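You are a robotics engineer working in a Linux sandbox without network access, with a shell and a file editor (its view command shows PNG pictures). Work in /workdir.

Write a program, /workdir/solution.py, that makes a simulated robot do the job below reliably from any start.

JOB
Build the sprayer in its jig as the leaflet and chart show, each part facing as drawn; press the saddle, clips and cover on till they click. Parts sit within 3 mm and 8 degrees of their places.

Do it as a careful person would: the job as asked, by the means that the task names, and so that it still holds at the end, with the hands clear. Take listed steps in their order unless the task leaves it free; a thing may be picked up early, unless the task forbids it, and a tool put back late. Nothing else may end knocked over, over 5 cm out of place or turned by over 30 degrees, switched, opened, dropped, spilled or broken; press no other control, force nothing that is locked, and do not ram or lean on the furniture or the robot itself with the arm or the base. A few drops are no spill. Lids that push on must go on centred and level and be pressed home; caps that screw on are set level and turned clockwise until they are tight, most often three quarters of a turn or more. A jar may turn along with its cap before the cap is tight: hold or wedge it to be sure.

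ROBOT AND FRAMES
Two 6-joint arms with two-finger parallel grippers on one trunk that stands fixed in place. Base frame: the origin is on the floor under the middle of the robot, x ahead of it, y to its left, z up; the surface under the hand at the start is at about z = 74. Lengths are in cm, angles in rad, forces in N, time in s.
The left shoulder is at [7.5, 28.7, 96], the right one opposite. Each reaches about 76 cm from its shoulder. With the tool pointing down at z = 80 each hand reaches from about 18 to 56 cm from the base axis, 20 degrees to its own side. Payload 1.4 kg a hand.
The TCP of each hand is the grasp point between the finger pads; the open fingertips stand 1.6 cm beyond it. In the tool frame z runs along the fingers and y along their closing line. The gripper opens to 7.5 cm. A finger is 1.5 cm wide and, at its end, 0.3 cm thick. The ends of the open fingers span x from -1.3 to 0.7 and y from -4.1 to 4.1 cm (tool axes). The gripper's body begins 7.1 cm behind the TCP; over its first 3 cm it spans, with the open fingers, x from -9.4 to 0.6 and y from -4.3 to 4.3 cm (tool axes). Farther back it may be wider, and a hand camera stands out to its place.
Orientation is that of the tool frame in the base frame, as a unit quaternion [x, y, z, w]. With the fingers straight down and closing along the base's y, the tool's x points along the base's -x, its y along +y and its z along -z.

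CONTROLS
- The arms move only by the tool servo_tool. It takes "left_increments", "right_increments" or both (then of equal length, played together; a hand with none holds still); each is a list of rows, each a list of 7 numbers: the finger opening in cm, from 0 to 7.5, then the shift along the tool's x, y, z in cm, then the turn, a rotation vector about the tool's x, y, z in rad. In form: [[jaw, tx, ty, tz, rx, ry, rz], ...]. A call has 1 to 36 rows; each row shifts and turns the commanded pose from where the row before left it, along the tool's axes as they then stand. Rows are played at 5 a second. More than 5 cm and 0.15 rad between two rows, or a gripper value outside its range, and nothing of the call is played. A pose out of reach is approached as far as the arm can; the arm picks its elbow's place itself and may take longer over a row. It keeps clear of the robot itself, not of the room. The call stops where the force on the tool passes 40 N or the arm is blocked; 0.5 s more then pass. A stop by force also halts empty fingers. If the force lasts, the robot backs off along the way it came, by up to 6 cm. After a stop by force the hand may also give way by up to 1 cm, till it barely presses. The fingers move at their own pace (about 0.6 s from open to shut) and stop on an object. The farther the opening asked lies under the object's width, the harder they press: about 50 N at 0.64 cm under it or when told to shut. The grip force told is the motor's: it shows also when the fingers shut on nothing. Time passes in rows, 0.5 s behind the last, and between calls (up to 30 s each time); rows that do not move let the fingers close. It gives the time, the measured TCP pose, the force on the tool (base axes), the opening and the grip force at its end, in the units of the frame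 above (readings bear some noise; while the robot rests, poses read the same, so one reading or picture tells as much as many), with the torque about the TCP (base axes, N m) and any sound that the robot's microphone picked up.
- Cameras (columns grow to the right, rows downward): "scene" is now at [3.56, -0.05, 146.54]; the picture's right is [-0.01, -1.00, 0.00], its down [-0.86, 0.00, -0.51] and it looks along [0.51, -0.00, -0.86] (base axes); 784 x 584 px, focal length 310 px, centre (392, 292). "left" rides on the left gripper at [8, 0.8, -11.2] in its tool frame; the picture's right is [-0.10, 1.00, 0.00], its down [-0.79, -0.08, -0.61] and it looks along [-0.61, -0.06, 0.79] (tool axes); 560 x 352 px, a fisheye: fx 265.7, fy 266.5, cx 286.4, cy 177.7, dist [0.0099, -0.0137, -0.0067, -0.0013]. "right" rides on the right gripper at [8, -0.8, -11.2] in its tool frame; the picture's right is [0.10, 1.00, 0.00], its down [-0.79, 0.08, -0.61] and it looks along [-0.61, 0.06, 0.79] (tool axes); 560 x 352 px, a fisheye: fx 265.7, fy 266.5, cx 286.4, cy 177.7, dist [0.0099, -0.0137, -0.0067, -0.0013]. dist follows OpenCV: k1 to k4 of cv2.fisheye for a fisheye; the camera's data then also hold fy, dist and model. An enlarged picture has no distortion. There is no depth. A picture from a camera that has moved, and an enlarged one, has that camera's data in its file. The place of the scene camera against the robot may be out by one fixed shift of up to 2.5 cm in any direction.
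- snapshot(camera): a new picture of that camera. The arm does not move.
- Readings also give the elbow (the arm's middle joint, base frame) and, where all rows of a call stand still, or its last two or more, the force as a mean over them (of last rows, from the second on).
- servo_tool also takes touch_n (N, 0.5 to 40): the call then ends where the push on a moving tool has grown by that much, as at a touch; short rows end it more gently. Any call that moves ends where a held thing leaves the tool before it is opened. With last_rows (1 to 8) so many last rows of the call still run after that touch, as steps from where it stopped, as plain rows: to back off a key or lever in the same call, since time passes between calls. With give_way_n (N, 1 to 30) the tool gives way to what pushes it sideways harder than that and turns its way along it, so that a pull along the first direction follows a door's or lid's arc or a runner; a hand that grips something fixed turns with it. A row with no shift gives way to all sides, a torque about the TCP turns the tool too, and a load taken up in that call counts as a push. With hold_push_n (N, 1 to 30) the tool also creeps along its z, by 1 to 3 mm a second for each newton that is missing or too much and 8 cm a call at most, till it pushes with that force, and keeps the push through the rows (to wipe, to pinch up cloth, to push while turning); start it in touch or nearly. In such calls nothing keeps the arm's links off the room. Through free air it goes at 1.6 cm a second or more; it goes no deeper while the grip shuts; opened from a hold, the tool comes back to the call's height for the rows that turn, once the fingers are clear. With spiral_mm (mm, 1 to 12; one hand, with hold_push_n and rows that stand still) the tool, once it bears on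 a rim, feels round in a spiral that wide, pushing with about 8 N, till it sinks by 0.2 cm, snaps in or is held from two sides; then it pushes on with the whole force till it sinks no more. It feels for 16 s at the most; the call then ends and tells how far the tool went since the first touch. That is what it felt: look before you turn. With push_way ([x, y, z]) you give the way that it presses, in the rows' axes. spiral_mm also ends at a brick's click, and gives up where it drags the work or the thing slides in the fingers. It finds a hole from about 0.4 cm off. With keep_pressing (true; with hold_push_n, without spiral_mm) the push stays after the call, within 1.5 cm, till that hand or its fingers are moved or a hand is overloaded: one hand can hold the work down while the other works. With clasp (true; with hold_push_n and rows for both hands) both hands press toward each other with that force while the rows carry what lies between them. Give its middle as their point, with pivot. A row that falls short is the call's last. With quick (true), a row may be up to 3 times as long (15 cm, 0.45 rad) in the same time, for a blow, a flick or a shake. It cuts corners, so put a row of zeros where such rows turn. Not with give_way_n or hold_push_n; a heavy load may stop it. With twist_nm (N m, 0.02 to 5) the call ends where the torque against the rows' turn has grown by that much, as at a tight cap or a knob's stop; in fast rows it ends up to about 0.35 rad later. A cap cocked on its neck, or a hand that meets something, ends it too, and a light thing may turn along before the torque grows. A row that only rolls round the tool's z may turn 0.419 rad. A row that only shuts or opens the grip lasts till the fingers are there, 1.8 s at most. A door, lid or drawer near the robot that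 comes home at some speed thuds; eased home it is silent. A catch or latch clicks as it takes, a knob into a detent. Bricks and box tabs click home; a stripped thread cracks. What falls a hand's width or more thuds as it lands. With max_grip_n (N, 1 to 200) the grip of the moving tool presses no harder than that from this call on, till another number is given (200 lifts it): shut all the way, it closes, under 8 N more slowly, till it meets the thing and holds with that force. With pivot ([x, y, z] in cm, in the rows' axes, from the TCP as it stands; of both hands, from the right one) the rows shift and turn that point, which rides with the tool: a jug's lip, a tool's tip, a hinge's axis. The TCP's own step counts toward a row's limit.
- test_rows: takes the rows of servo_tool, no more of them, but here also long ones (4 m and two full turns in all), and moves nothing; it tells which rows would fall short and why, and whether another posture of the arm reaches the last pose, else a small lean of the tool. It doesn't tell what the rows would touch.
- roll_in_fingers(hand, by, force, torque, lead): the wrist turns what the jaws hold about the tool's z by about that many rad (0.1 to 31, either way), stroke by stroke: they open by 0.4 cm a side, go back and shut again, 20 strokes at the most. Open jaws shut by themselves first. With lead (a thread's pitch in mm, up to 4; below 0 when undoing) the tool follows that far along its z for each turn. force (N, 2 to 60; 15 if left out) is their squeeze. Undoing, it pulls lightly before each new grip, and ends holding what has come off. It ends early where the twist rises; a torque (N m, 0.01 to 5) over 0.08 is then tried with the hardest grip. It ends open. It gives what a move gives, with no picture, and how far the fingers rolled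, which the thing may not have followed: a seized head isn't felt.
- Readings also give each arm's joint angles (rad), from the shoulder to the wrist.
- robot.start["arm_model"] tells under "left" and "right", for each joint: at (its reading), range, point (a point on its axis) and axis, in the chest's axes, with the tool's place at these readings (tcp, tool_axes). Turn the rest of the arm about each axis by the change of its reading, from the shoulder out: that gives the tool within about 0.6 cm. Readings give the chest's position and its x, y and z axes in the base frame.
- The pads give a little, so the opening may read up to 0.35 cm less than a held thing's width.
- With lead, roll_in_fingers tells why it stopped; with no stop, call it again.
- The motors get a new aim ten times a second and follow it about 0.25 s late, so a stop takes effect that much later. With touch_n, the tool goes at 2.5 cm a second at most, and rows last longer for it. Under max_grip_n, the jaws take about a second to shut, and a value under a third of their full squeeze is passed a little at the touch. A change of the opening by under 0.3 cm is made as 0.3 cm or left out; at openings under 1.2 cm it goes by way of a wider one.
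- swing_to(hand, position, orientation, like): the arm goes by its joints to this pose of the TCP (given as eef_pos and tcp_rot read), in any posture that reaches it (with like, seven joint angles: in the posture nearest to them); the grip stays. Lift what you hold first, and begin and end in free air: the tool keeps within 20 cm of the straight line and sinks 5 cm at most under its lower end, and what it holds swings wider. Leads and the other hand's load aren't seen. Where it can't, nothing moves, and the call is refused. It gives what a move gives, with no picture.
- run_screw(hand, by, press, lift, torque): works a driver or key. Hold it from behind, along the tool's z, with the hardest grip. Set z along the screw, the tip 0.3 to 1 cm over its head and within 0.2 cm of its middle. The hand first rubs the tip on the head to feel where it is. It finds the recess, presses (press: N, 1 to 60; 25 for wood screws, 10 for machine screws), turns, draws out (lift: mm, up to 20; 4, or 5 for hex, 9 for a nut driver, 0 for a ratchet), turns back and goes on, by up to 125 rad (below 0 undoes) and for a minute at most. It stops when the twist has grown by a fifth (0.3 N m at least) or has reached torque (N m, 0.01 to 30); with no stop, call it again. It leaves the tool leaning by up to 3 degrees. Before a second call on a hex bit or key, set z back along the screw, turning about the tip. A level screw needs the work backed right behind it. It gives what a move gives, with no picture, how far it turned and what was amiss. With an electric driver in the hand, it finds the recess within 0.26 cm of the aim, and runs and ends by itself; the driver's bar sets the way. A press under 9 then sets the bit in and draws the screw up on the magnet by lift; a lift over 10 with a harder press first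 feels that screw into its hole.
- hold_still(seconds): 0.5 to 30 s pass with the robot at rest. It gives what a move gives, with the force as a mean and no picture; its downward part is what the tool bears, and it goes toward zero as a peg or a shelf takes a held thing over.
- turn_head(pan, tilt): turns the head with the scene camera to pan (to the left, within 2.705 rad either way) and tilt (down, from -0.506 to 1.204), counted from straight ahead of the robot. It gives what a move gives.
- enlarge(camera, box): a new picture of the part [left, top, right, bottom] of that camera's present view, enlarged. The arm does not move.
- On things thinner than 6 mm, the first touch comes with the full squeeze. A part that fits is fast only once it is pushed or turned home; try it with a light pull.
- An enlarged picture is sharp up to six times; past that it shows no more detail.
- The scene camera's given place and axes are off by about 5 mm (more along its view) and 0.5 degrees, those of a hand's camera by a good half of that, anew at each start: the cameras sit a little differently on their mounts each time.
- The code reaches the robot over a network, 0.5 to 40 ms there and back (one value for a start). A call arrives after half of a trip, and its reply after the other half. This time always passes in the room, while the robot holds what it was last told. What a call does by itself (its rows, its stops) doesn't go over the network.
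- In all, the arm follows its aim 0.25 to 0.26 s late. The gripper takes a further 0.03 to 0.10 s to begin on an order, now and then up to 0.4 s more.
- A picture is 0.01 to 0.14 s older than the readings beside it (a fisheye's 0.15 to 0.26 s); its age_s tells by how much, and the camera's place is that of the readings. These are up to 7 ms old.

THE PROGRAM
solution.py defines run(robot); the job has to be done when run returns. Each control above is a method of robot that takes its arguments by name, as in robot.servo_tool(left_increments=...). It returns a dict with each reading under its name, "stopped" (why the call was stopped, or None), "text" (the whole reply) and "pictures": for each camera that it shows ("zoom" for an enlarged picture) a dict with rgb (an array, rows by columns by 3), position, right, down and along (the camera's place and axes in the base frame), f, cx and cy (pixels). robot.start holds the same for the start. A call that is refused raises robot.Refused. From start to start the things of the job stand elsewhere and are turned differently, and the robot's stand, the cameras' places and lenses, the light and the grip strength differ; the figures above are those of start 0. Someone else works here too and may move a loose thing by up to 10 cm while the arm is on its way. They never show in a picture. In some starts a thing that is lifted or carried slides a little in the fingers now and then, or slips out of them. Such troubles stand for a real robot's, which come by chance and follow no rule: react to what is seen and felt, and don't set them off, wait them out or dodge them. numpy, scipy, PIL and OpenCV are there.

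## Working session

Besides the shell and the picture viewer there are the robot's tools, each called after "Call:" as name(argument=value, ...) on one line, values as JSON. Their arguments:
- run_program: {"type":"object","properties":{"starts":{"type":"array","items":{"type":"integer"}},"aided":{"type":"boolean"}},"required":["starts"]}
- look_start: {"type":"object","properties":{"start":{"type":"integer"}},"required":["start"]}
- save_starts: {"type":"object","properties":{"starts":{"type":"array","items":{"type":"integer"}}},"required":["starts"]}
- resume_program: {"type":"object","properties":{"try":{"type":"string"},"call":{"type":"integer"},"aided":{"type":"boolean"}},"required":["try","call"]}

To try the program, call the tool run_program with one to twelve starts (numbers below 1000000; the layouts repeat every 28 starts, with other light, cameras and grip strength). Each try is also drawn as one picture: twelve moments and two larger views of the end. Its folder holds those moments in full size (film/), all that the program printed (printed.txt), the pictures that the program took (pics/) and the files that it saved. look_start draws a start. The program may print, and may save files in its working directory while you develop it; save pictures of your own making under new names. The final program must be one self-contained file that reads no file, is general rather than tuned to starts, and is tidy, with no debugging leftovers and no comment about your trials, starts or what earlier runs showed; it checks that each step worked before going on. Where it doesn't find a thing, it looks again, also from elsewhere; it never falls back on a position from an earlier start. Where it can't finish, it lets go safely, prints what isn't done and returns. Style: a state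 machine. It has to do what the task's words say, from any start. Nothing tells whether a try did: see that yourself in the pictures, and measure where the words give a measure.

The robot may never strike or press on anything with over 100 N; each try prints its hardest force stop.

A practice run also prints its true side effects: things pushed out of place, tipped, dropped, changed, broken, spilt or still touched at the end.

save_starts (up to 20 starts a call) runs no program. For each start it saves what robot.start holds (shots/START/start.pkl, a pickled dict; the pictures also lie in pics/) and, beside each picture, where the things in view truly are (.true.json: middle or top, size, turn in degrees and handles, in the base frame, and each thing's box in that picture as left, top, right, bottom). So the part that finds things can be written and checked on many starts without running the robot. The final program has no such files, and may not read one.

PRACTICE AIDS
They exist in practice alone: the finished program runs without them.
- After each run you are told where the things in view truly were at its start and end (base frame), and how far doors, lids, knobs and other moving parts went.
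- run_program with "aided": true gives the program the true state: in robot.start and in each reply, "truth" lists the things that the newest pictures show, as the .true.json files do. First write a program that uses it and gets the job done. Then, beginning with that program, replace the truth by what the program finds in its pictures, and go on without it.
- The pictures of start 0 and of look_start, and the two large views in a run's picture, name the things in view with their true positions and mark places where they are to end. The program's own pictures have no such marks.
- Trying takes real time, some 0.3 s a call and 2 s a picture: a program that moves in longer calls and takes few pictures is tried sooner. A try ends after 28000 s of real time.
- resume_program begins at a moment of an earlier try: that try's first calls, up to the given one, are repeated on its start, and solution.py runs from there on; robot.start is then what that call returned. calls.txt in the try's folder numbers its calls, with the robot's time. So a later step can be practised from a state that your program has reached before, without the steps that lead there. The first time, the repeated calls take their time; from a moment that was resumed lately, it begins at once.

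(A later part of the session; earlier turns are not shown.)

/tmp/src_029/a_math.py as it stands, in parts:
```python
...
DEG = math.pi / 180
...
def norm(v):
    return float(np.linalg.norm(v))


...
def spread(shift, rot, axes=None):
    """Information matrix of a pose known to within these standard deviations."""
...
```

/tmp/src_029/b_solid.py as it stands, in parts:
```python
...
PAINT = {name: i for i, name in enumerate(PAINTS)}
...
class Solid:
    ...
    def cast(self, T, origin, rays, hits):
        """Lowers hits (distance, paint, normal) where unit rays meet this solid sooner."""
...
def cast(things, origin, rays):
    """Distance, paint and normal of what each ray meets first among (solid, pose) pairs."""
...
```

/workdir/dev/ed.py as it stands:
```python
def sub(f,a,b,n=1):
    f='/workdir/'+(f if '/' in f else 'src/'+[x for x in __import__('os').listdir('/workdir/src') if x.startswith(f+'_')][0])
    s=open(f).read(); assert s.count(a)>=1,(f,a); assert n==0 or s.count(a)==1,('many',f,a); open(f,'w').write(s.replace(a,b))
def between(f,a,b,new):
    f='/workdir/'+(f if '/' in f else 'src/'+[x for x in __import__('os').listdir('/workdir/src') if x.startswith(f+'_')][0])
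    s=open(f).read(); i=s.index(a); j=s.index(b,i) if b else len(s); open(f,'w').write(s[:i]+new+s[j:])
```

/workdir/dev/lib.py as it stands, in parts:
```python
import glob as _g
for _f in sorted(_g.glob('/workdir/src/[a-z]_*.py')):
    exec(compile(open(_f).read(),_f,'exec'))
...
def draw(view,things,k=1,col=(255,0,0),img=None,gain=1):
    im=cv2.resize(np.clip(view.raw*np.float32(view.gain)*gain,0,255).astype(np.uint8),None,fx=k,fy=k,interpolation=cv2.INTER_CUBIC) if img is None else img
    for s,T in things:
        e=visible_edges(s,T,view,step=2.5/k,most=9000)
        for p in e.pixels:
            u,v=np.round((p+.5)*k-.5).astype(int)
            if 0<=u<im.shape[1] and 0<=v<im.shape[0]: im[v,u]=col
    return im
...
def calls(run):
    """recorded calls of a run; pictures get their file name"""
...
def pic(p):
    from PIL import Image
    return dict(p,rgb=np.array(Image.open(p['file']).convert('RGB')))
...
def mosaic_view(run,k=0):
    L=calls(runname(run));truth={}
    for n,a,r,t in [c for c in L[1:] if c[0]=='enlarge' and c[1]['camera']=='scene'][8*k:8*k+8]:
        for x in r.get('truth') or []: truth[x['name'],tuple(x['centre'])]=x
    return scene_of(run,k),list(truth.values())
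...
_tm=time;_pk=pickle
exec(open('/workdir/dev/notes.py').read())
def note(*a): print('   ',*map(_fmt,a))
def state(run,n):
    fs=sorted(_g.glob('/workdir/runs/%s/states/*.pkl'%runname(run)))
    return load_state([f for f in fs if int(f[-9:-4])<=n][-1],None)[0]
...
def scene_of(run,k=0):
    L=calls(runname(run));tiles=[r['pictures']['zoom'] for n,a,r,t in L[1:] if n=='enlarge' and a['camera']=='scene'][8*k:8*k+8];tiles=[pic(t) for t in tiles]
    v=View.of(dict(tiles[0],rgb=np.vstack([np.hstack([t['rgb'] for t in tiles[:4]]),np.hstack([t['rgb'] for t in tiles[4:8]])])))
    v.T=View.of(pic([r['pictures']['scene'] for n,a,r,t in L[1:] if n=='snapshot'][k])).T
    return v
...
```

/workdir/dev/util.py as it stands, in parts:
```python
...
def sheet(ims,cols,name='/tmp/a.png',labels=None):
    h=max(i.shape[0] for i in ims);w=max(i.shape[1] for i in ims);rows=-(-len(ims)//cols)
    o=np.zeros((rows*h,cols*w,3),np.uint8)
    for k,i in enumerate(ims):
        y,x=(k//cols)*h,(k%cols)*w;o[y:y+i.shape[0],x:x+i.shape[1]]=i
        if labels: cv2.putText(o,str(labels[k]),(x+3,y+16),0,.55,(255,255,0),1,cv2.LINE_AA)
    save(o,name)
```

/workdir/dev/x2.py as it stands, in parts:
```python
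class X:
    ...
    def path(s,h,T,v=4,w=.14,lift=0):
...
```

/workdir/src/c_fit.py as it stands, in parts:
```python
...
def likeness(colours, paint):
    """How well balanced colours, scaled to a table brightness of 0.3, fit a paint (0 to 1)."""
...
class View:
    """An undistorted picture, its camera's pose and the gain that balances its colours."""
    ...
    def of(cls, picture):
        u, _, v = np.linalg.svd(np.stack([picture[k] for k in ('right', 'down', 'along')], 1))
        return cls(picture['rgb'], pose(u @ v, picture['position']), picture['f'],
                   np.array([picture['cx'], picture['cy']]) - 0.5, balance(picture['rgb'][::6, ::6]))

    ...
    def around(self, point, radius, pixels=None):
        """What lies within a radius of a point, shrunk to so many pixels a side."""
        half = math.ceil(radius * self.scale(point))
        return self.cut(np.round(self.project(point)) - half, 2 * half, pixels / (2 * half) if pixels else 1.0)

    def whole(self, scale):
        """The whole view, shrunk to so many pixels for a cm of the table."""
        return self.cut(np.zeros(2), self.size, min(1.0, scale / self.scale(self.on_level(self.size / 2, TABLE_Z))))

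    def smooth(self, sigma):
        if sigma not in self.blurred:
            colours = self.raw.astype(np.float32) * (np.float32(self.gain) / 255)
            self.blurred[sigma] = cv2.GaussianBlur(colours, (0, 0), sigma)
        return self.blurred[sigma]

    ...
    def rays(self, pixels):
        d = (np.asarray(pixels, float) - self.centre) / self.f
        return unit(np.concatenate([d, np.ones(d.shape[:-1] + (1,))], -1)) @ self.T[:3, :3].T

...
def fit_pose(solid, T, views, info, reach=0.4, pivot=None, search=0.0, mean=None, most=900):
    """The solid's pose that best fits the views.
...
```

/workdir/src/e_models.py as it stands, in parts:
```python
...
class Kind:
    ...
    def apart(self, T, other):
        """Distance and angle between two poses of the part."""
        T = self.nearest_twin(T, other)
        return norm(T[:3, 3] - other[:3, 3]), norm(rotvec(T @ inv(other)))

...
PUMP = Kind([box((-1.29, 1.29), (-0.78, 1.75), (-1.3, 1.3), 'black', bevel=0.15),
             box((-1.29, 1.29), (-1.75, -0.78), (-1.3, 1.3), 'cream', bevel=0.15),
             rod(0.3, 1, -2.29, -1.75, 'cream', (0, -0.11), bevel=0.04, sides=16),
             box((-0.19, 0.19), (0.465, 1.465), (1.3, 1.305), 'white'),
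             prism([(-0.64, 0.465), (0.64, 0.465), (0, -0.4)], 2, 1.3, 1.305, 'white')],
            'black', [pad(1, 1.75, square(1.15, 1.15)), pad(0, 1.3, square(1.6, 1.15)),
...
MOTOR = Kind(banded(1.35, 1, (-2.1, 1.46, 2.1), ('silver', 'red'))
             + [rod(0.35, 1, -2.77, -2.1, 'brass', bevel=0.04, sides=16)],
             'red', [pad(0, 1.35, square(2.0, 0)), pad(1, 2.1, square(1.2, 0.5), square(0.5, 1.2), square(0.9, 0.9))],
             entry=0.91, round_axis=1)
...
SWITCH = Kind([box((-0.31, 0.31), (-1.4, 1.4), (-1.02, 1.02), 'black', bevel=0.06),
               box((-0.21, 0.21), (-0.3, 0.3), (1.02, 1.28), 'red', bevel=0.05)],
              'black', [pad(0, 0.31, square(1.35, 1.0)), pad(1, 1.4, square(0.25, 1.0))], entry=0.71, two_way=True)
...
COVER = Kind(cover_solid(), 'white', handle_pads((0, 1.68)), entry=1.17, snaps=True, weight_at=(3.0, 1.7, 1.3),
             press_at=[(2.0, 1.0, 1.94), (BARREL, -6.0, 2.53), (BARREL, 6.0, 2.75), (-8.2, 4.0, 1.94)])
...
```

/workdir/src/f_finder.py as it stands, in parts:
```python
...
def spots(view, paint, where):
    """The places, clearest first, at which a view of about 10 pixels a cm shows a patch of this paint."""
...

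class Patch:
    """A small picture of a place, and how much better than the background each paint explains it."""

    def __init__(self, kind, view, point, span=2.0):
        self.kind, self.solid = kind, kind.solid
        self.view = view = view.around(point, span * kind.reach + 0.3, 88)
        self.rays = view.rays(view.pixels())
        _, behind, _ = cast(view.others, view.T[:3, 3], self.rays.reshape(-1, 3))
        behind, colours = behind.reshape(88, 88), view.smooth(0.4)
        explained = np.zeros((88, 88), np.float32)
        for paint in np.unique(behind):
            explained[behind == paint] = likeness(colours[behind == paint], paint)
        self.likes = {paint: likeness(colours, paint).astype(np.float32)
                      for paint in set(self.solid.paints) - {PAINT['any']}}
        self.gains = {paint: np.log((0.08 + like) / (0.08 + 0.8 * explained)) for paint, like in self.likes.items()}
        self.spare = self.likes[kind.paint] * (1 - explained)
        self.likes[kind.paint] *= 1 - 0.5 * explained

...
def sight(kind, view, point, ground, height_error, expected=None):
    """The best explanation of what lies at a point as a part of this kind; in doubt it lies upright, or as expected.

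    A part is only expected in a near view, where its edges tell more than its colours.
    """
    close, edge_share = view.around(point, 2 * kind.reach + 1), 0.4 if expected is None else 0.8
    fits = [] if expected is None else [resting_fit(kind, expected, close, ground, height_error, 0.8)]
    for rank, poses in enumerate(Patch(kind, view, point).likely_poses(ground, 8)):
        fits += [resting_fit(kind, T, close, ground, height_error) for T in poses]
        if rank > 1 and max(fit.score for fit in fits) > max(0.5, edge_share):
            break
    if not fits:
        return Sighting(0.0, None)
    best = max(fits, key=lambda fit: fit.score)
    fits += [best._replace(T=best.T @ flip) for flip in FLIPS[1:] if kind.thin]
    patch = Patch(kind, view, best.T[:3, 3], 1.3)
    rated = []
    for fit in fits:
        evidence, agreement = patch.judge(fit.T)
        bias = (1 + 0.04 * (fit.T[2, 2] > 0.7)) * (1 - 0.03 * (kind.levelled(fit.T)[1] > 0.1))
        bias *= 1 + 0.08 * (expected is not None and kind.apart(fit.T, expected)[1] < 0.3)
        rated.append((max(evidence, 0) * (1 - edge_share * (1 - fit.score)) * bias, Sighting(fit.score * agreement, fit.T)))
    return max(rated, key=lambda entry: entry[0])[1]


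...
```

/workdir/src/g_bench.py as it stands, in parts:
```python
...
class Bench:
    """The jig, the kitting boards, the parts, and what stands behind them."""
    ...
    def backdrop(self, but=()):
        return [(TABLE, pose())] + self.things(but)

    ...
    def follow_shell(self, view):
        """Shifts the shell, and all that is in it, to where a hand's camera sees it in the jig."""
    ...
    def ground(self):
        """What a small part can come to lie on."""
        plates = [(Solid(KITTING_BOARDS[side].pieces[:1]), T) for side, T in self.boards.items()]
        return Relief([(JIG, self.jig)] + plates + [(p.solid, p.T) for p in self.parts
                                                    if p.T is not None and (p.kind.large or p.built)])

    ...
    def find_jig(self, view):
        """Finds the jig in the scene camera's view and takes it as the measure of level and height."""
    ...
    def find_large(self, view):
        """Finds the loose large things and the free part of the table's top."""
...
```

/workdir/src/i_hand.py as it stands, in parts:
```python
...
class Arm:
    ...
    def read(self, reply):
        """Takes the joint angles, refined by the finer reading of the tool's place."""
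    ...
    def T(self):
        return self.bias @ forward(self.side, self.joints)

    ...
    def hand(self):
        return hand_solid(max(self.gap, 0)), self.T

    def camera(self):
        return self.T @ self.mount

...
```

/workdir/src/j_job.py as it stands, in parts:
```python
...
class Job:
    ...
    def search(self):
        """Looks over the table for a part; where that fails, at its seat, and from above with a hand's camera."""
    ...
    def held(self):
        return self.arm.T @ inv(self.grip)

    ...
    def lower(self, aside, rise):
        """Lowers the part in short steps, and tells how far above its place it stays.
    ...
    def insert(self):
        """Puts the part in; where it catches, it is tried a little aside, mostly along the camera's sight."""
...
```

```bash
cd /workdir/dev; cp -r ../src /workdir/dev/src_034; cat > /tmp/e.py <<'E'
import sys;sys.path.insert(0,'/workdir/dev')
from ed import *
between('f','        _, behind, _ = cast(view.others','        self.gains = ','''        _, behind, normals = cast(view.others, view.T[:3, 3], self.rays.reshape(-1, 3))
        behind, colours = behind.reshape(88, 88), view.smooth(0.4)
        explained = np.zeros((88, 88), np.float32)
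        for paint in np.unique(behind):
            explained[behind == paint] = likeness(colours[behind == paint], paint)
        plate = (behind == PAINT['grey']) & (normals[:, 2] > 0.9).reshape(88, 88)
        if plate.sum() > 2000:
            light = colours[plate].mean(1)
            explained[plate] *= np.interp(light / np.median(light), (0.4, 0.6, 1.3, 1.6), (0, 1, 1, 0.2))
        self.likes = {paint: likeness(colours, paint).astype(np.float32)
                      for paint in set(self.solid.paints) - {PAINT['any']}}
        for paint in set(self.likes) - {kind.paint}:
            explained[reaching_out(self.likes[paint] * (1 - explained) > 0.5)] = 1
''')
sub('f','class Patch:','''def reaching_out(mask):
    """Those parts of a mask that run on along its border."""
    count, labels = cv2.connectedComponents(mask.astype(np.uint8))
    touches = np.bincount(np.r_[labels[0], labels[-1], labels[:, 0], labels[:, -1]], minlength=count)
    return mask & (touches[labels] > 12)


class Patch:''')
sub('f','> max(0.5, edge_share):','> max(0.7, edge_share):')
E
cat ed.py; python3 /tmp/e.py; sed -n '/^class Patch/,/def paints/p' ../src/f_finder.py
cat > t_pump.py <<'E'
from lib import *
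import sys
rng=np.random.default_rng(0)
for run in sys.argv[1:]:
    v,truth=mosaic_view(run,0);b=Bench();b.find_jig(v);v.T=b.jig@b.scene_camera;b.find_large(v);v.others=b.backdrop();g=b.ground()
    out=[]
    small=v.whole(10.5)
    for kind,name in ((PUMP,'water pump'),(SWITCH,'trigger switch'),(MOTOR,'pump motor')):
        t=np.array([x for x in truth if x['name']==name][0]['centre'])
        pts=spots(small,kind.paint,lambda p:np.linalg.norm(p[:,:2]-t[:2],axis=1)<4.5)[:1]
        r=[]
        for p in pts:
          for j in range(3):
            q=sight(kind,v,p+np.r_[rng.normal(0,.25,2),0]*(j>0),g,.05);r.append('%.2f'%q.quality)
        out.append(name[-5:]+' '+' '.join(r))
        if kind is PUMP and len(pts): out.append('(sw %.2f)'%sight(SWITCH,v,pts[0],g,.05).quality)
    print(run,' | '.join(out),flush=True)
E
ls ../runs | awk -F_start '{l=$2%28; r[l]=$0} END{for(l in r) print r[l]}' | sort | tr '\n' ' '
```

```text
def sub(f,a,b,n=1):
    f='/workdir/'+(f if '/' in f else 'src/'+[x for x in __import__('os').listdir('/workdir/src') if x.startswith(f+'_')][0])
    s=open(f).read(); assert s.count(a)>=1,(f,a); assert n==0 or s.count(a)==1,('many',f,a); open(f,'w').write(s.replace(a,b))
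def between(f,a,b,new):
    f='/workdir/'+(f if '/' in f else 'src/'+[x for x in __import__('os').listdir('/workdir/src') if x.startswith(f+'_')][0])
    s=open(f).read(); i=s.index(a); j=s.index(b,i) if b else len(s); open(f,'w').write(s[:i]+new+s[j:])
class Patch:
    """A small picture of a place, and how much better than the background each paint explains it."""

    def __init__(self, kind, view, point, span=2.0):
        self.kind, self.solid = kind, kind.solid
        self.view = view = view.around(point, span * kind.reach + 0.3, 88)
        self.rays = view.rays(view.pixels())
        _, behind, normals = cast(view.others, view.T[:3, 3], self.rays.reshape(-1, 3))
        behind, colours = behind.reshape(88, 88), view.smooth(0.4)
        explained = np.zeros((88, 88), np.float32)
        for paint in np.unique(behind):
            explained[behind == paint] = likeness(colours[behind == paint], paint)
        plate = (behind == PAINT['grey']) & (normals[:, 2] > 0.9).reshape(88, 88)
        if plate.sum() > 2000:
            light = colours[plate].mean(1)
            explained[plate] *= np.interp(light / np.median(light), (0.4, 0.6, 1.3, 1.6), (0, 1, 1, 0.2))
        self.likes = {paint: likeness(colours, paint).astype(np.float32)
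                      for paint in set(self.solid.paints) - {PAINT['any']}}
        for paint in set(self.likes) - {kind.paint}:
            explained[reaching_out(self.likes[paint] * (1 - explained) > 0.5)] = 1
        self.gains = {paint: np.log((0.08 + like) / (0.08 + 0.8 * explained)) for paint, like in self.likes.items()}
        self.spare = self.likes[kind.paint] * (1 - explained)
        self.likes[kind.paint] *= 1 - 0.5 * explained

    def paints(self, T, rays):
032_start37 032_start38 032_start39 032_start41 032_start56 032_start59 032_start60 032_start68 034_start35 034_start36 034_start43 034_start45 034_start46 034_start47 034_start57 034_start58 034_start61 034_start62 034_start70 034_start72 
```

```bash
cd /workdir/dev; sed -i "s#_g.glob('/workdir/src/\[a-z\]_\*.py')#_g.glob(__import__('os').environ.get('SRC','/workdir/src')+'/[a-z]_*.py')#" lib.py; head -3 lib.py
R="032_start37 032_start38 032_start39 032_start41 032_start56 032_start59 032_start60 032_start68 034_start35 034_start36 034_start43 034_start45 034_start46 034_start47 034_start57 034_start58 034_start61 034_start62 034_start70 034_start72"
export OMP_NUM_THREADS=1 OPENBLAS_NUM_THREADS=1
(SRC=/workdir/dev/src_034 timeout 560 python3 t_pump.py $R > /tmp/old.txt 2>&1 &) ; timeout 560 python3 t_pump.py $R > /tmp/new.txt 2>&1; sleep 3; paste -d'\n' /tmp/old.txt /tmp/new.txt | sed 's/0\././g' | cut -c10-
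```

```text
import glob as _g
for _f in sorted(_g.glob(__import__('os').environ.get('SRC','/workdir/src')+'/[a-z]_*.py')):
    exec(compile(open(_f).read(),_f,'exec'))
37  pump .64 .64 .64 | (sw .09) | witch .49 .49 .49 | motor .80 .81 .82
37  pump .64 .64 .64 | (sw .09) | witch .49 .49 .49 | motor .80 .81 .82
38  pump .82 .82 .82 | (sw .35) | witch .53 .53 .53 | motor .71 .71 .71
38  pump .83 .83 .83 | (sw .14) | witch .62 .62 .62 | motor .71 .71 .71
39  pump .86 .86 .86 | (sw .14) | witch .50 .50 .50 | motor .70 .70 .71
39  pump .87 .87 .87 | (sw .25) | witch .50 .50 .50 | motor .70 .70 .71
41  pump .75 .75 .75 | (sw .31) | witch .46 .46 .46 | motor .63 .63 .63
41  pump .75 .75 .75 | (sw .31) | witch .46 .46 .46 | motor .63 .63 .63
56  pump .84 .84 .84 | (sw .25) | witch .45 .45 .45 | motor .69 .69 .69
56  pump .84 .84 .84 | (sw .25) | witch .45 .45 .45 | motor .69 .69 .69
59  pump .76 .76 .76 | (sw .20) | witch .58 .58 .58 | motor .67 .66 .65
59  pump .76 .76 .76 | (sw .20) | witch .58 .58 .58 | motor .67 .66 .65
60  pump .68 .68 .68 | (sw .29) | witch .66 .66 .66 | motor 
60  pump .68 .68 .68 | (sw .29) | witch .66 .66 .66 | motor 
68  pump .80 .80 .80 | (sw .21) | witch .41 .42 .41 | motor .74 .74 .74
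68  pump .80 .80 .80 | (sw .21) | witch .44 .44 .44 | motor .74 .74 .74
35  pump .81 .81 .81 | (sw .31) | witch .48 .48 .48 | motor .79 .79 .79
35  pump .81 .81 .81 | (sw .31) | witch .48 .48 .48 | motor .79 .79 .79
36  pump .73 .74 .72 | (sw .22) | witch .55 .55 .55 | motor .71 .70 .70
36  pump .73 .74 .72 | (sw .22) | witch .55 .55 .55 | motor .71 .70 .70
43  pump .81 .81 .81 | (sw .39) | witch .40 .40 .40 | motor .76 .77 .77
43  pump .81 .81 .81 | (sw .39) | witch .40 .40 .40 | motor .76 .77 .77
45  pump .70 .70 .70 | (sw .33) | witch .67 .67 .67 | motor .73 .73 .73
45  pump .82 .82 .82 | (sw .46) | witch .70 .70 .70 | motor .73 .73 .73
46  pump .68 .68 .68 | (sw .28) | witch .57 .57 .55 | motor .68 .69 .68
46  pump .78 .78 .78 | (sw .33) | witch .57 .57 .57 | motor .68 .66 .68
47  pump .67 .67 .67 | (sw .29) | witch .63 .63 .63 | motor .77 .77 .77
47  pump .78 .78 .78 | (sw .24) | witch .73 .73 .73 | motor .77 .77 .77
57  pump .79 .79 .79 | (sw .14) | witch .73 .73 .73 | motor .74 .75 .76
57  pump .83 .83 .83 | (sw .27) | witch .77 .77 .77 | motor .74 .75 .76
58  pump .73 .73 .73 | (sw .27) | witch .60 .60 .60 | motor 
58  pump .76 .76 .76 | (sw .26) | witch .69 .69 .69 | motor 
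61  pump .64 .64 .64 | (sw .00) | witch .47 .47 .47 | motor .78 .78 .76
61  pump .72 .72 .72 | (sw .42) | witch .47 .47 .47 | motor .78 .78 .76
62  pump .75 .75 .75 | (sw .21) | witch .68 .68 .68 | motor .71 .70 .71
62  pump .75 .75 .75 | (sw .21) | witch .68 .68 .68 | motor .71 .52 .71
70  pump .74 .74 .74 | (sw .60) | witch .43 .43 .43 | motor .76 .76 .76
70  pump .87 .87 .87 | (sw .41) | witch .43 .43 .43 | motor .76 .76 .76
72  pump .14 .14 .14 | (sw .05) | witch .52 .52 .52 | motor .54 .77 .66
72  pump .65 .65 .65 | (sw .05) | witch .52 .52 .52 | motor .54 .77 .66
```

```bash
cd /workdir/dev; grep -h "survey:" ../runs/034_*/log.txt | sed 's/.*missing//' | sort | uniq -c; for r in ../runs/03[24]_*; do echo $r $(grep -m1 "survey:" $r/log.txt | sed 's/.*missing//'); done | grep -v "\[\]"; cat > t_72.py <<'E'
from lib import *
ims=[]
for run in ('032_start60','034_start58'):
    v,truth=mosaic_view(run,0)
    t=[x for x in truth if x['name']=='pump motor']
    print(run,t[:2])
    c=v.around(np.array(t[0]['centre']),7,420)
    ims.append(np.clip(c.raw*np.float32(c.gain)*1.3,0,255).astype(np.uint8))
sheet(ims,2)
E
python3 t_72.py
```

```text
      3  ['vented cover']
     10  ['water pump']
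     26  []
../runs/034_start70 ['water pump']
../runs/034_start72 ['water pump']
032_start60 [{'name': 'pump motor', 'centre': [44.8, 49.5, 76.1], 'size': [4.8, 2.6, 2.6], 'yaw': -85.0, 'tilt': 0, 'foot_top_z': [74.8, 77.4]}]
034_start58 [{'name': 'pump motor', 'centre': [45.7, 53.0, 75.3], 'size': [4.8, 2.6, 2.6], 'yaw': -138.0, 'tilt': 0, 'foot_top_z': [74.0, 76.6]}]
```

View /tmp/a.png

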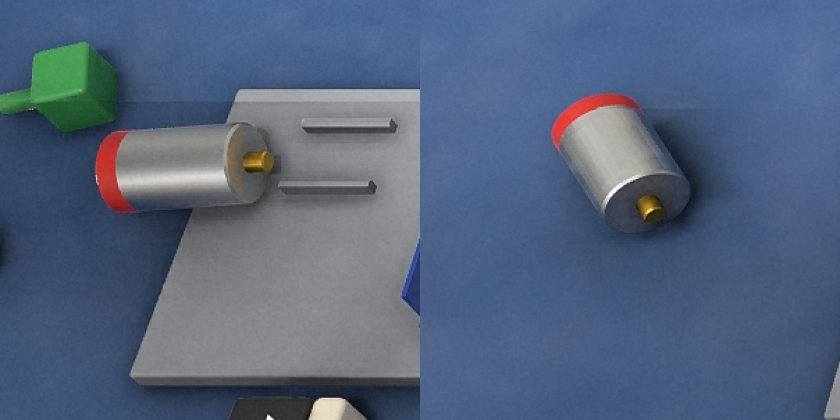

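```bash
cd /workdir/runs; python3 - <<'E'
import glob,re
for f in sorted(glob.glob('0[23]*/log.txt')):
    L=open(f).read().split('\n')
    for i,l in enumerate(L):
        m=re.match(r'\d+ t=\d+ real=\d+ mend (.*)',l)
        if m:
            prev=[x for x in L[:i] if 'CHECK' in x][-1].split()[-2:]
            nxt=[x for x in L[i+1:] if re.match(r'\d+ t=',x)][:1]
            after=[x for x in L[i+1:] if 'CHECK' in x][:1]
            if f[:3]>='025': print(f[:-8],m.group(1),prev,nxt and nxt[0].split()[3],after and after[0].split()[-3:])
E
```

```text
025_start10 lower shell ['0.55', '3.45'] press ['shell', '0.66', '4.24']
025_start10 lower shell ['0.67', '4.28'] press ['shell', '0.65', '4.19']
025_start10 lower shell ['0.66', '4.23'] press ['shell', '0.67', '4.26']
025_start10 lower shell ['0.67', '4.28'] plan ['shell', '0.68', '4.07']
025_start10 lower shell ['0.66', '4.15'] plan ['shell', '0.70', '4.14']
025_start10 lower shell ['0.66', '3.95'] plan ['shell', '0.67', '4.15']
025_start10 lower shell ['0.63', '3.97'] plan ['shell', '1.15', '5.11']
025_start10 lower shell ['1.00', '2.50'] plan ['shell', '0.10', '0.19']
025_start10 far cell clip ['0.15', '18.92'] press ['clip', '0.02', '1.17']
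025_start3 far cell clip ['0.20', '19.90'] press ['clip', '0.01', '0.55']
025_start3 near cell clip ['0.29', '2.38'] press ['clip', '0.16', '21.41']
025_start3 near cell clip ['0.16', '21.41'] plan ['clip', '0.12', '0.40']
025_start3 motor saddle ['0.23', '18.50'] press ['saddle', '0.81', '3.60']
025_start3 motor saddle ['0.99', '1.27'] plan ['saddle', '0.16', '0.61']
025_start4 trigger switch ['12.37', '85.90'] plan ['switch', '7.24', '177.72']
025_start4 trigger switch ['13.07', '142.11'] plan []
026_start3 far cell clip ['0.15', '8.56'] press ['clip', '0.11', '1.06']
026_start3 motor saddle ['0.24', '15.27'] press ['saddle', '0.15', '1.88']
027_start11 charging board ['0.28', '19.54'] press ['board', '0.35', '21.36']
027_start11 charging board ['0.35', '21.40'] plan ['board', '0.06', '2.86']
027_start11 vented cover ['0.25', '0.75'] press ['cover', '0.05', '0.52']
027_start12 brass jet ['0.15', '29.13'] plan ['jet', '0.13', '26.69']
027_start12 brass jet ['0.14', '27.99'] plan ['jet', '0.12', '24.23']
027_start12 brass jet ['0.12', '29.05'] plan ['jet', '0.18', '24.39']
027_start12 brass jet ['0.17', '24.68'] plan ['jet', '0.12', '28.16']
027_start12 brass jet ['0.12', '28.55'] pinch ['jet', '0.12', '21.23']
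027_start12 brass jet ['0.13', '22.02'] plan ['jet', '0.09', '22.50']
027_start12 brass jet ['0.10', '25.23'] plan ['jet', '0.15', '22.74']
027_start12 brass jet ['0.14', '27.67'] plan ['jet', '0.24', '31.55']
027_start12 brass jet ['0.23', '30.95'] plan ['jet', '0.15', '21.77']
027_start12 brass jet ['0.15', '21.54'] plan ['jet', '0.07', '28.95']
027_start12 brass jet ['0.09', '28.98'] plan ['jet', '0.08', '32.84']
027_start12 brass jet ['0.08', '31.15'] plan []
027_start13 brass jet ['0.06', '12.53'] press ['jet', '0.12', '11.37']
027_start13 brass jet ['0.08', '12.62'] press ['jet', '0.07', '12.11']
027_start13 vented cover ['0.27', '0.20'] press ['cover', '0.03', '0.87']
027_start7 far cell clip ['0.21', '21.35'] plan ['clip', '0.13', '0.79']
027_start8 vented cover ['0.25', '0.32'] press ['cover', '0.11', '0.73']
029_start0 far cell clip ['0.26', '1.13'] press ['clip', '0.02', '1.15']
029_start0 near cell clip ['0.17', '22.20'] plan ['clip', '0.12', '1.15']
029_start15 far cell clip ['0.18', '21.11'] plan ['clip', '0.16', '20.92']
029_start15 far cell clip ['0.16', '20.92'] plan ['clip', '0.12', '1.72']
029_start15 vented cover ['0.24', '0.66'] press ['cover', '0.06', '0.67']
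029_start18 near cell clip ['0.37', '26.57'] plan ['clip', '0.11', '1.39']
029_start19 far cell clip ['0.07', '7.24'] press ['clip', '0.25', '23.19']
029_start19 far cell clip ['0.25', '23.19'] plan ['clip', '0.13', '0.76']
029_start19 near cell clip ['0.19', '20.14'] plan ['clip', '0.10', '0.63']
029_start19 motor saddle ['0.28', '19.56'] press ['saddle', '0.16', '0.95']
029_start32 lamp board ['0.13', '41.43'] plan ['board', '0.04', '0.51']
029_start32 near cell clip ['0.18', '22.35'] plan ['clip', '0.12', '0.63']
029_start32 vented cover ['0.22', '0.31'] press ['cover', '0.17', '0.68']
029_start40 brass jet ['0.14', '22.92'] plan ['jet', '0.14', '23.96']
029_start40 brass jet ['0.16', '21.34'] plan ['jet', '0.09', '32.54']
029_start40 brass jet ['0.09', '31.96'] plan ['jet', '0.09', '30.11']
029_start40 brass jet ['0.10', '29.06'] pinch ['jet', '0.10', '32.49']
029_start40 brass jet ['0.10', '32.53'] plan ['jet', '0.10', '26.78']
029_start40 brass jet ['0.12', '30.71'] plan ['jet', '0.08', '28.60']
029_start40 brass jet ['0.08', '29.43'] pinch ['jet', '0.10', '27.47']
029_start40 brass jet ['0.09', '31.38'] plan ['jet', '0.09', '32.38']
029_start40 brass jet ['0.08', '30.57'] plan ['jet', '0.09', '30.96']
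029_start40 brass jet ['0.09', '31.71'] plan ['jet', '0.09', '12.51']
029_start40 brass jet ['0.09', '17.60'] press ['jet', '0.04', '14.55']
029_start40 brass jet ['0.04', '15.26'] press ['jet', '0.05', '13.34']
029_start40 brass jet ['0.04', '14.72'] press []
029_start42 far cell clip ['0.20', '22.04'] plan ['clip', '0.12', '0.28']
031_start15 vented cover ['0.24', '0.30'] press ['cover', '0.11', '0.83']
032_start37 vented cover ['0.22', '0.30'] press ['cover', '0.11', '0.19']
032_start38 far cell clip ['0.19', '20.78'] plan ['clip', '0.12', '0.62']
032_start38 near cell clip ['0.22', '19.91'] press ['clip', '0.01', '0.92']
032_start38 vented cover ['0.22', '0.33'] press ['cover', '0.13', '0.19']
032_start39 vented cover ['0.20', '0.35'] press ['cover', '0.14', '0.31']
032_start41 far cell clip ['0.17', '20.34'] plan ['clip', '0.12', '1.06']
032_start41 near cell clip ['0.19', '17.59'] press ['clip', '0.01', '0.85']
032_start41 vented cover ['0.32', '0.30'] press ['cover', '0.11', '0.34']
032_start56 vented cover ['0.25', '0.29'] press ['cover', '0.11', '0.32']
032_start58 battery cell ['0.32', '2.44'] press ['cell', '0.31', '3.02']
032_start58 battery cell ['0.32', '2.46'] press ['cell', '0.32', '2.44']
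032_start58 battery cell ['0.32', '2.44'] press ['cell', '0.32', '2.31']
032_start58 battery cell ['0.32', '2.34'] plan ['cell', '0.05', '0.09']
032_start58 motor saddle ['0.51', '45.19'] plan ['saddle', '0.75', '24.16']
032_start58 motor saddle ['3.91', '0.45'] plan ['saddle', '3.91', '1.03']
032_start58 motor saddle ['3.91', '1.03'] plan ['saddle', '3.91', '0.39']
032_start58 motor saddle ['3.91', '0.39'] plan ['saddle', '3.91', '0.44']
032_start58 motor saddle ['3.91', '0.44'] plan []
032_start59 brass jet ['0.05', '10.40'] press ['jet', '0.11', '10.56']
032_start59 brass jet ['0.12', '10.55'] press ['jet', '0.10', '2.75']
032_start59 vented cover ['0.26', '0.21'] press ['cover', '0.07', '0.38']
032_start60 brass jet ['0.06', '10.39'] press ['jet', '0.10', '9.40']
032_start60 control board ['0.47', '7.11'] press ['board', '0.47', '7.06']
032_start60 control board ['0.47', '7.08'] press ['board', '0.47', '7.03']
032_start60 control board ['0.47', '7.05'] press ['board', '0.47', '7.14']
032_start60 control board ['0.47', '7.11'] plan ['board', '0.07', '2.72']
032_start60 near cell clip ['0.20', '19.62'] press ['clip', '0.01', '0.63']
032_start68 control board ['0.60', '2.57'] plan ['board', '0.05', '0.71']
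032_start68 vented cover ['0.26', '0.31'] press ['cover', '0.15', '0.67']
034_start35 far cell clip ['0.20', '22.10'] plan ['clip', '0.12', '0.34']
034_start36 vented cover ['0.24', '0.65'] press ['cover', '0.11', '0.69']
034_start43 control board ['0.44', '11.20'] press ['board', '0.64', '25.75']
034_start45 brass jet ['0.05', '13.21'] press ['jet', '0.06', '14.78']
034_start45 brass jet ['0.06', '14.04'] press ['jet', '0.04', '14.44']
034_start45 brass jet ['0.07', '10.32'] pinch ['jet', '0.08', '5.96']
034_start45 vented cover ['0.27', '0.18'] press ['cover', '0.15', '0.79']
034_start46 far cell clip ['0.17', '19.80'] press ['clip', '0.01', '1.05']
034_start46 vented cover ['0.28', '0.26'] press ['cover', '0.11', '0.26']
034_start47 vented cover ['0.25', '0.34'] press ['cover', '0.10', '0.46']
034_start57 inlet valve ['0.32', '9.99'] press ['valve', '0.30', '9.95']
034_start57 inlet valve ['0.31', '9.79'] press ['valve', '0.29', '8.92']
034_start57 inlet valve ['0.29', '10.90'] press ['valve', '0.27', '10.08']
034_start57 inlet valve ['0.28', '10.57'] plan ['valve', '0.03', '0.39']
034_start57 vented cover ['0.21', '0.78'] press ['cover', '0.28', '1.77']
034_start58 vented cover ['0.29', '0.12'] press ['cover', '0.12', '0.46']
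034_start61 motor saddle ['0.27', '23.05'] plan ['saddle', '0.16', '1.57']
034_start62 vented cover ['0.22', '0.14'] press ['cover', '0.08', '0.50']
034_start70 vented cover ['0.27', '0.07'] press ['cover', '0.18', '0.18']
```

```bash
cd /workdir/runs; python3 - <<'E'
import glob,re
for f in sorted(glob.glob('0*/log.txt')):
    L=open(f).read().split('\n')
    for i,l in enumerate(L):
        if 'STOPPED' in l and 'left the tool' in l:
            st=[x for x in L[:i] if re.match(r'\d+ t=',x)][-1].split()
            nxt=[x.split()[3] for x in L[i+1:] if re.match(r'\d+ t=',x)][:7]
            tr=[x for x in L[i+1:] if 'true' in x.lower()][:1]
            print(f[:-8],st[0],' '.join(st[3:]),'->',' '.join(nxt))
E
grep -n -B12 -A12 "TRAVEL MISS" 034_start35/log.txt | cut -c1-200 | tail -40
```

```text
025_start3 1085 grasp vented cover -> recover choose search choose plan approach grasp
027_start13 255 grasp pump motor -> recover choose search choose plan approach grasp
029_start0 132 grasp pump motor -> recover choose search choose plan approach grasp
029_start32 720 carry far cell clip -> recover choose search choose plan approach grasp
029_start40 412 grasp brass jet -> recover choose check mend plan approach grasp
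032_start38 498 grasp battery cell -> recover choose search choose plan approach grasp
032_start38 1064 grasp vented cover -> recover choose search choose plan approach grasp
032_start60 957 carry far cell clip -> recover choose search choose plan approach grasp
032_start68 705 carry far cell clip -> recover choose search choose plan approach grasp
034_start35 88 carry lower shell -> recover choose search choose plan approach grasp
034_start35 627 carry far cell clip -> recover choose search choose plan approach grasp
034_start35 1092 carry vented cover -> recover choose search choose search choose search
034_start43 86 grasp lower shell -> recover choose search choose plan approach grasp
034_start43 596 press control board -> recover choose check search choose plan search
869-    SHELL 0.66 0.88 [0.01 -0.06 0.02 -0.00 0.00 0.17]
870-1076 t=1584 real=2115 choose vented cover
871-1076 t=1584 real=2115 plan vented cover
872-    R w1.5 c3.0 [51.47 -26.83 76.12] t30 az6 r0 sl16.1 -> [47.59 7.29 80.07] t30 az-1 r0 sl3.1 seat
873-1076 t=1584 real=2115 approach vented cover
874-    1079 sight 0.71 [0.11 0.21 -0.05] [-0.30 -0.10 -0.00]  s0.0%
875-    1081 sight 0.59 [-0.012 0.074 0.020] [0.10 0.10 0.20]  s-0.0%
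876-    reach [-0.028 0.010 -0.048] [-0.20 -0.30 1.30] open 1.80
877-1085 t=1600 real=2126 grasp vented cover
878-    gap 1.45 1.51 F [0.00 -0.10 2.20]
879-    1088 held 0.76 [-0.049 0.028 -0.026] [0.10 0.20 0.10] n362 s0.0%
880-1088 t=1604 real=2131 carry vented cover
881:    TRAVEL MISS [2.76 -6.26 1.25]
882-1090 t=1610 real=2141 align vented cover
883-    1091 held 0.12 [0.008 -0.032 0.005] [0.60 -2.90 0.10] n361 s-0.0%
884-1091 t=1610 real=2142 lay_aside vented cover
885-    R w1.5 c7.8 [47.45 6.44 84.89] t30 az-4 r2 sl2.4 -> [45.18 -47.49 76.08] t30 az45 r0 sl13.0 table
886-1092 t=1613 real=2147 carry vented cover
887-    REPLY 1618.20 stopped in row 21 (right hand): the held thing left the tool; the commanded pose is now the measured one [] ['stopped in row 21 (right hand): the held thing left the tool; the co
888-    STOPPED Stopped('stopped in row 21 (right hand): the held thing left the tool; the commanded pose is now the measured one') gap 0.00 [0.60 0.80 -0.70]
889-1093 t=1618 real=2155 recover vented cover
890-1095 t=1622 real=2157 choose vented cover
891-1095 t=1622 real=2157 search vented cover
892:    TRAVEL MISS [-0.02 0.02 1.05]
893-    survey: jig [50.67 6.31] boards [1, -1] missing ['vented cover']
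894-1106 t=1627 real=2173 choose vented cover
895-1106 t=1627 real=2173 search vented cover
896-    survey: jig [50.67 6.31] boards [1, -1] missing ['vented cover']
897-1115 t=1627 real=2188 choose vented cover
898-1115 t=1627 real=2188 search vented cover
899-    survey: jig [50.67 6.31] boards [1, -1] missing ['vented cover']
900-1124 t=1627 real=2204 finish vented cover
```

```bash
cd /workdir/dev; head -22 ../src/a_math.py; grep -n "last_seen" ../src/*; cat > t_72.py <<'E'
from lib import *
v,truth=mosaic_view('034_start35',-1) if 0 else (None,None)
L=calls('034_start35');n=sum(c[0]=='snapshot' for c in L)
v,truth=mosaic_view('034_start35',n-1)
print(n,[x for x in truth if x['name'] in('vented cover','water pump','lamp board')])
j=state('034_35'.replace('_','_start'),1093);print(j.held(),j.bench.jig[:3,3]);b=j.bench
v.T=b.jig@b.scene_camera
c=v.around(np.array([48,0,77.]),24,800)
sheet([draw(c,[(COVER.solid,j.held())],gain=1.2)],1)
E
python3 t_72.py
```

```text
"""Builds the mist sprayer in its jig with two arms.

The parts, the jig and the grippers are described by small solid models. Every pose is
measured by fitting these models to the edges in the cameras' pictures. A state machine
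takes the leaflet's steps in order: find, plan, pick, (turn over), seat, press, check.
Lengths are in cm, angles in rad, forces in N.
"""
import functools
import itertools
import math
import re
from collections import Counter, namedtuple

import cv2
import numpy as np
from scipy.linalg import block_diag
from scipy.spatial.transform import Rotation

# ---------------------------------------------------------------- rigid motions

EX, EY, EZ = np.eye(3)
DEG = math.pi / 180
../src/g_bench.py:13:        self.T, self.last_seen, self.measured = None, None, False
../src/g_bench.py:21:        self.T, self.last_seen, self.measured = None, self.last_seen if self.T is None else self.middle(), False
../src/j_job.py:149:        for place in [part.last_seen] * (part.last_seen is not None) + places:
7 [{'name': 'water pump', 'centre': [54.4, 10.2, 79.8], 'size': [4.0, 2.6, 2.6], 'yaw': 179.0, 'tilt': 90, 'foot_top_z': [77.4, 82.1]}, {'name': 'lamp board', 'centre': [59.3, 1.5, 77.7], 'size': [0.2, 3.4, 3.2], 'yaw': 0.0, 'tilt': 42, 'foot_top_z': [75.9, 79.4]}, {'name': 'vented cover', 'centre': [58.3, -4.8, 79.7], 'size': [22.2, 18.5, 2.7], 'yaw': -15.0, 'tilt': 12, 'foot_top_z': [75.9, 83.6]}]
[[  0.674  -0.73    0.113  58.939]
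 [  0.731   0.638  -0.243 -22.848]
 [  0.105   0.246   0.963  74.181]
 [  0.      0.      0.      1.   ]] [50.672  6.312 75.   ]
```

View /tmp/a.png

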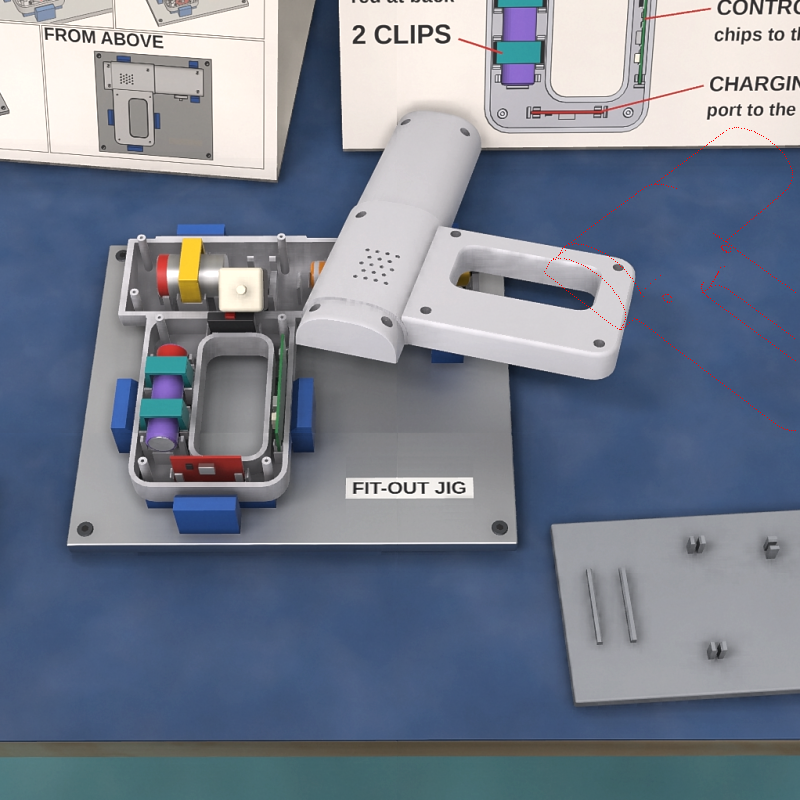

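```bash
cd /workdir/dev; cat > t_rev.py <<'E'
from lib import *
import sys,re
_note=note
def note(*a):pass
for run in sys.argv[1:]:
    log=open(f'/workdir/runs/{run}/log.txt').read()
    m=re.search(r'SHELL .*\n(\d+) t=',log)
    if not m: continue
    n=int(m.group(1));j=state(run,n);b=j.bench;L=calls(run)
    v=View.of(pic(L[n][2]['pictures']['zoom']));v.T=j.arm.camera();v.others=[j.arm.hand()];b.follow_shell(v)
    out=[]
    for p in b.parts[1:-1]:
        v.others=b.backdrop([p])+[j.arm.hand()]
        f=fit_pose(p.solid,p.T,[v],spread((.3,.3,.1),(.03,.03,.12)),.3,search=.3)
        d,a=p.kind.apart(f.T,p.T)
        out.append('%2.0f/%2.0f/%2.0f'%(100*f.score,100*d,a/DEG))
    print(run[-2:],v.raw.shape[0],' '.join(out),flush=True)
E
export OMP_NUM_THREADS=1; (python3 t_rev.py $(cd ../runs; ls -d 032_*) > /tmp/o1 2>&1 &); python3 t_rev.py $(cd ../runs; ls -d 034_*) ; sleep 5; cat /tmp/o1
```

```text
    SHELL 0.64 0.88 [-0.002 0.001 0.017 -0.000 0.002 0.012]
35 560 91/ 5/ 1 85/ 7/ 1 51/ 2/ 0 68/ 1/ 1 62/ 6/ 1 65/ 7/ 0 69/ 5/ 2 35/ 4/ 1 41/ 1/ 1 73/ 6/ 3 76/ 3/ 1 54/ 1/ 1 86/ 3/ 1
    SHELL 0.69 0.87 [-0.000 -0.001 0.022 -0.005 -0.003 0.004]
36 560 94/ 6/ 1 89/ 7/ 1 56/ 3/ 1 75/ 9/ 0 68/ 5/ 1 69/ 4/ 0 69/ 8/ 2 35/ 8/ 0 43/ 1/ 0 72/12/ 5 83/ 3/ 1 65/ 2/ 1 88/ 3/ 1
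    SHELL 0.70 0.91 [-0.004 0.001 0.027 0.013 -0.012 -0.006]
45 560 82/ 5/ 1 80/10/ 0 68/ 5/ 0 73/ 9/ 0 89/11/ 1 89/ 3/ 0 73/ 9/ 3 56/ 5/ 0 66/11/ 1 62/ 5/ 2 81/ 2/ 1 60/ 4/ 1 91/ 3/ 1
    SHELL 0.71 0.95 [-0.000 0.007 0.023 0.009 -0.006 -0.013]
46 560 85/ 6/ 1 74/ 6/ 1 74/ 6/ 2 78/ 4/ 0 86/ 6/ 1 88/ 3/ 0 76/ 4/ 1 59/ 7/ 1 61/ 3/ 0 71/ 5/ 2 82/ 2/ 1 57/ 4/ 1 89/ 5/ 1
    SHELL 0.67 0.86 [-0.000 -0.001 0.019 -0.002 0.001 -0.007]
47 560 95/ 7/ 1 88/ 5/ 1 53/ 3/ 1 67/ 7/ 1 58/ 5/ 1 62/ 5/ 0 72/ 8/ 2 40/ 3/ 2 41/ 9/ 4 56/ 6/ 1 77/ 2/ 1 58/ 3/ 1 86/ 3/ 1
    SHELL 0.64 0.93 [-0.003 0.004 0.022 -0.002 0.001 -0.015]
57 560 73/ 4/ 1 73/ 8/ 0 41/ 5/ 1 57/ 5/ 0 86/ 8/ 3 81/ 3/ 1 76/ 2/ 0 54/ 3/ 0 52/ 2/ 1 66/ 8/ 2 76/ 2/ 1 65/ 1/ 1 75/ 4/ 1
    SHELL 0.72 0.85 [-0.005 0.003 0.025 -0.008 -0.004 -0.007]
58 560 96/ 6/ 0 89/ 9/ 1 69/ 2/ 1 81/ 4/ 0 77/ 9/ 1 84/ 4/ 0 78/ 3/ 1 42/ 7/ 0 50/ 7/ 0 61/11/ 0 75/ 3/ 1 75/ 4/ 1 92/ 5/ 1
    SHELL 0.69 0.92 [-0.003 0.000 0.022 0.009 -0.000 -0.024]
61 560 86/ 5/ 1 75/ 7/ 0 69/ 3/ 1 71/ 7/ 0 92/10/ 1 82/ 3/ 0 64/10/ 3 53/ 7/ 1 56/ 4/ 0 72/ 5/ 3 84/ 2/ 1 62/ 3/ 1 89/ 3/ 1
    SHELL 0.67 0.90 [-0.003 -0.002 0.023 0.016 -0.003 -0.018]
62 560 82/ 5/ 2 72/ 8/ 0 63/ 7/ 1 67/ 4/ 0 80/ 8/ 0 77/ 5/ 0 65/ 3/ 1 47/ 2/ 0 55/ 0/ 0 53/ 8/ 1 79/ 3/ 1 55/ 3/ 1 89/ 4/ 2
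    SHELL 0.69 0.87 [-0.001 -0.000 0.022 0.012 0.005 0.006]
70 560 81/ 3/ 0 78/ 9/ 1 56/ 5/ 1 62/ 3/ 0 81/ 9/ 3 78/ 5/ 0 62/ 5/ 5 45/ 5/ 0 52/ 2/ 0 58/11/ 2 75/ 3/ 2 56/ 5/ 1 86/ 5/ 2
    SHELL 0.71 0.92 [-0.002 -0.002 0.020 0.017 -0.000 -0.010]
37 560 89/ 6/ 0 82/11/ 0 63/ 4/ 1 67/ 2/ 0 85/ 8/ 1 85/ 4/ 0 64/ 3/ 1 55/ 3/ 0 52/16/ 1 64/10/ 3 78/ 2/ 1 60/ 2/ 1 88/ 4/ 1
    SHELL 0.68 0.94 [-0.000 -0.001 0.020 0.028 0.000 0.023]
38 560 81/ 5/ 1 78/11/ 1 58/ 9/ 0 68/ 3/ 0 81/ 9/ 1 84/ 5/ 1 67/ 3/ 0 56/11/ 1 56/ 6/ 0 64/ 2/ 1 77/ 3/ 1 57/ 3/ 1 89/ 4/ 1
    SHELL 0.77 0.87 [-0.007 0.000 0.023 -0.006 0.013 -0.017]
39 560 88/ 8/ 1 87/ 7/ 1 75/ 4/ 0 69/ 4/ 2 83/ 8/ 1 80/ 2/ 0 87/ 5/ 1 39/ 7/ 1 60/ 1/ 1 71/13/ 1 64/ 4/ 2 69/ 3/ 1 93/ 5/ 2
    SHELL 0.68 0.93 [-0.004 0.003 0.023 0.008 -0.008 -0.021]
41 560 78/ 6/ 1 75/10/ 1 61/ 8/ 1 71/ 4/ 1 93/ 6/ 5 86/ 4/ 0 64/ 2/ 0 54/ 6/ 0 59/ 4/ 0 49/10/ 3 81/ 3/ 1 66/ 3/ 1 89/ 4/ 1
    SHELL 0.70 0.91 [-0.001 0.003 0.021 -0.014 -0.002 -0.041]
56 560 93/ 8/ 1 88/ 5/ 1 63/ 8/ 1 80/10/ 0 82/ 9/ 4 81/ 3/ 0 84/ 5/ 1 38/ 8/ 1 43/22/ 5 46/ 5/ 0 73/ 3/ 1 59/ 2/ 2 92/ 3/ 1
    SHELL 0.63 0.90 [-0.003 -0.000 0.022 0.009 -0.006 -0.025]
59 560 72/ 4/ 1 68/ 5/ 1 52/ 5/ 0 63/ 6/ 0 71/ 9/ 2 82/ 6/ 0 61/ 3/ 0 59/ 3/ 1 63/ 3/ 0 83/14/ 5 66/ 4/ 1 61/ 1/ 1 76/ 3/ 1
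    SHELL 0.62 0.95 [-0.001 0.002 0.024 0.005 0.006 0.007]
60 560 72/ 3/ 0 76/ 8/ 0 34/ 2/ 1 57/ 4/ 0 73/10/ 1 80/ 5/ 0 80/ 5/ 3 52/ 6/ 0 59/ 7/ 2 53/ 8/ 2 81/ 1/ 1 66/ 2/ 1 77/ 3/ 1
    SHELL 0.69 0.94 [-0.002 -0.005 0.024 0.016 0.001 -0.029]
68 560 82/ 6/ 0 77/ 4/ 1 63/ 4/ 0 71/ 3/ 1 89/ 6/ 0 84/ 2/ 0 73/ 6/ 3 53/ 5/ 1 56/ 2/ 0 56/ 3/ 1 84/ 3/ 1 66/ 2/ 1 92/ 4/ 1
```

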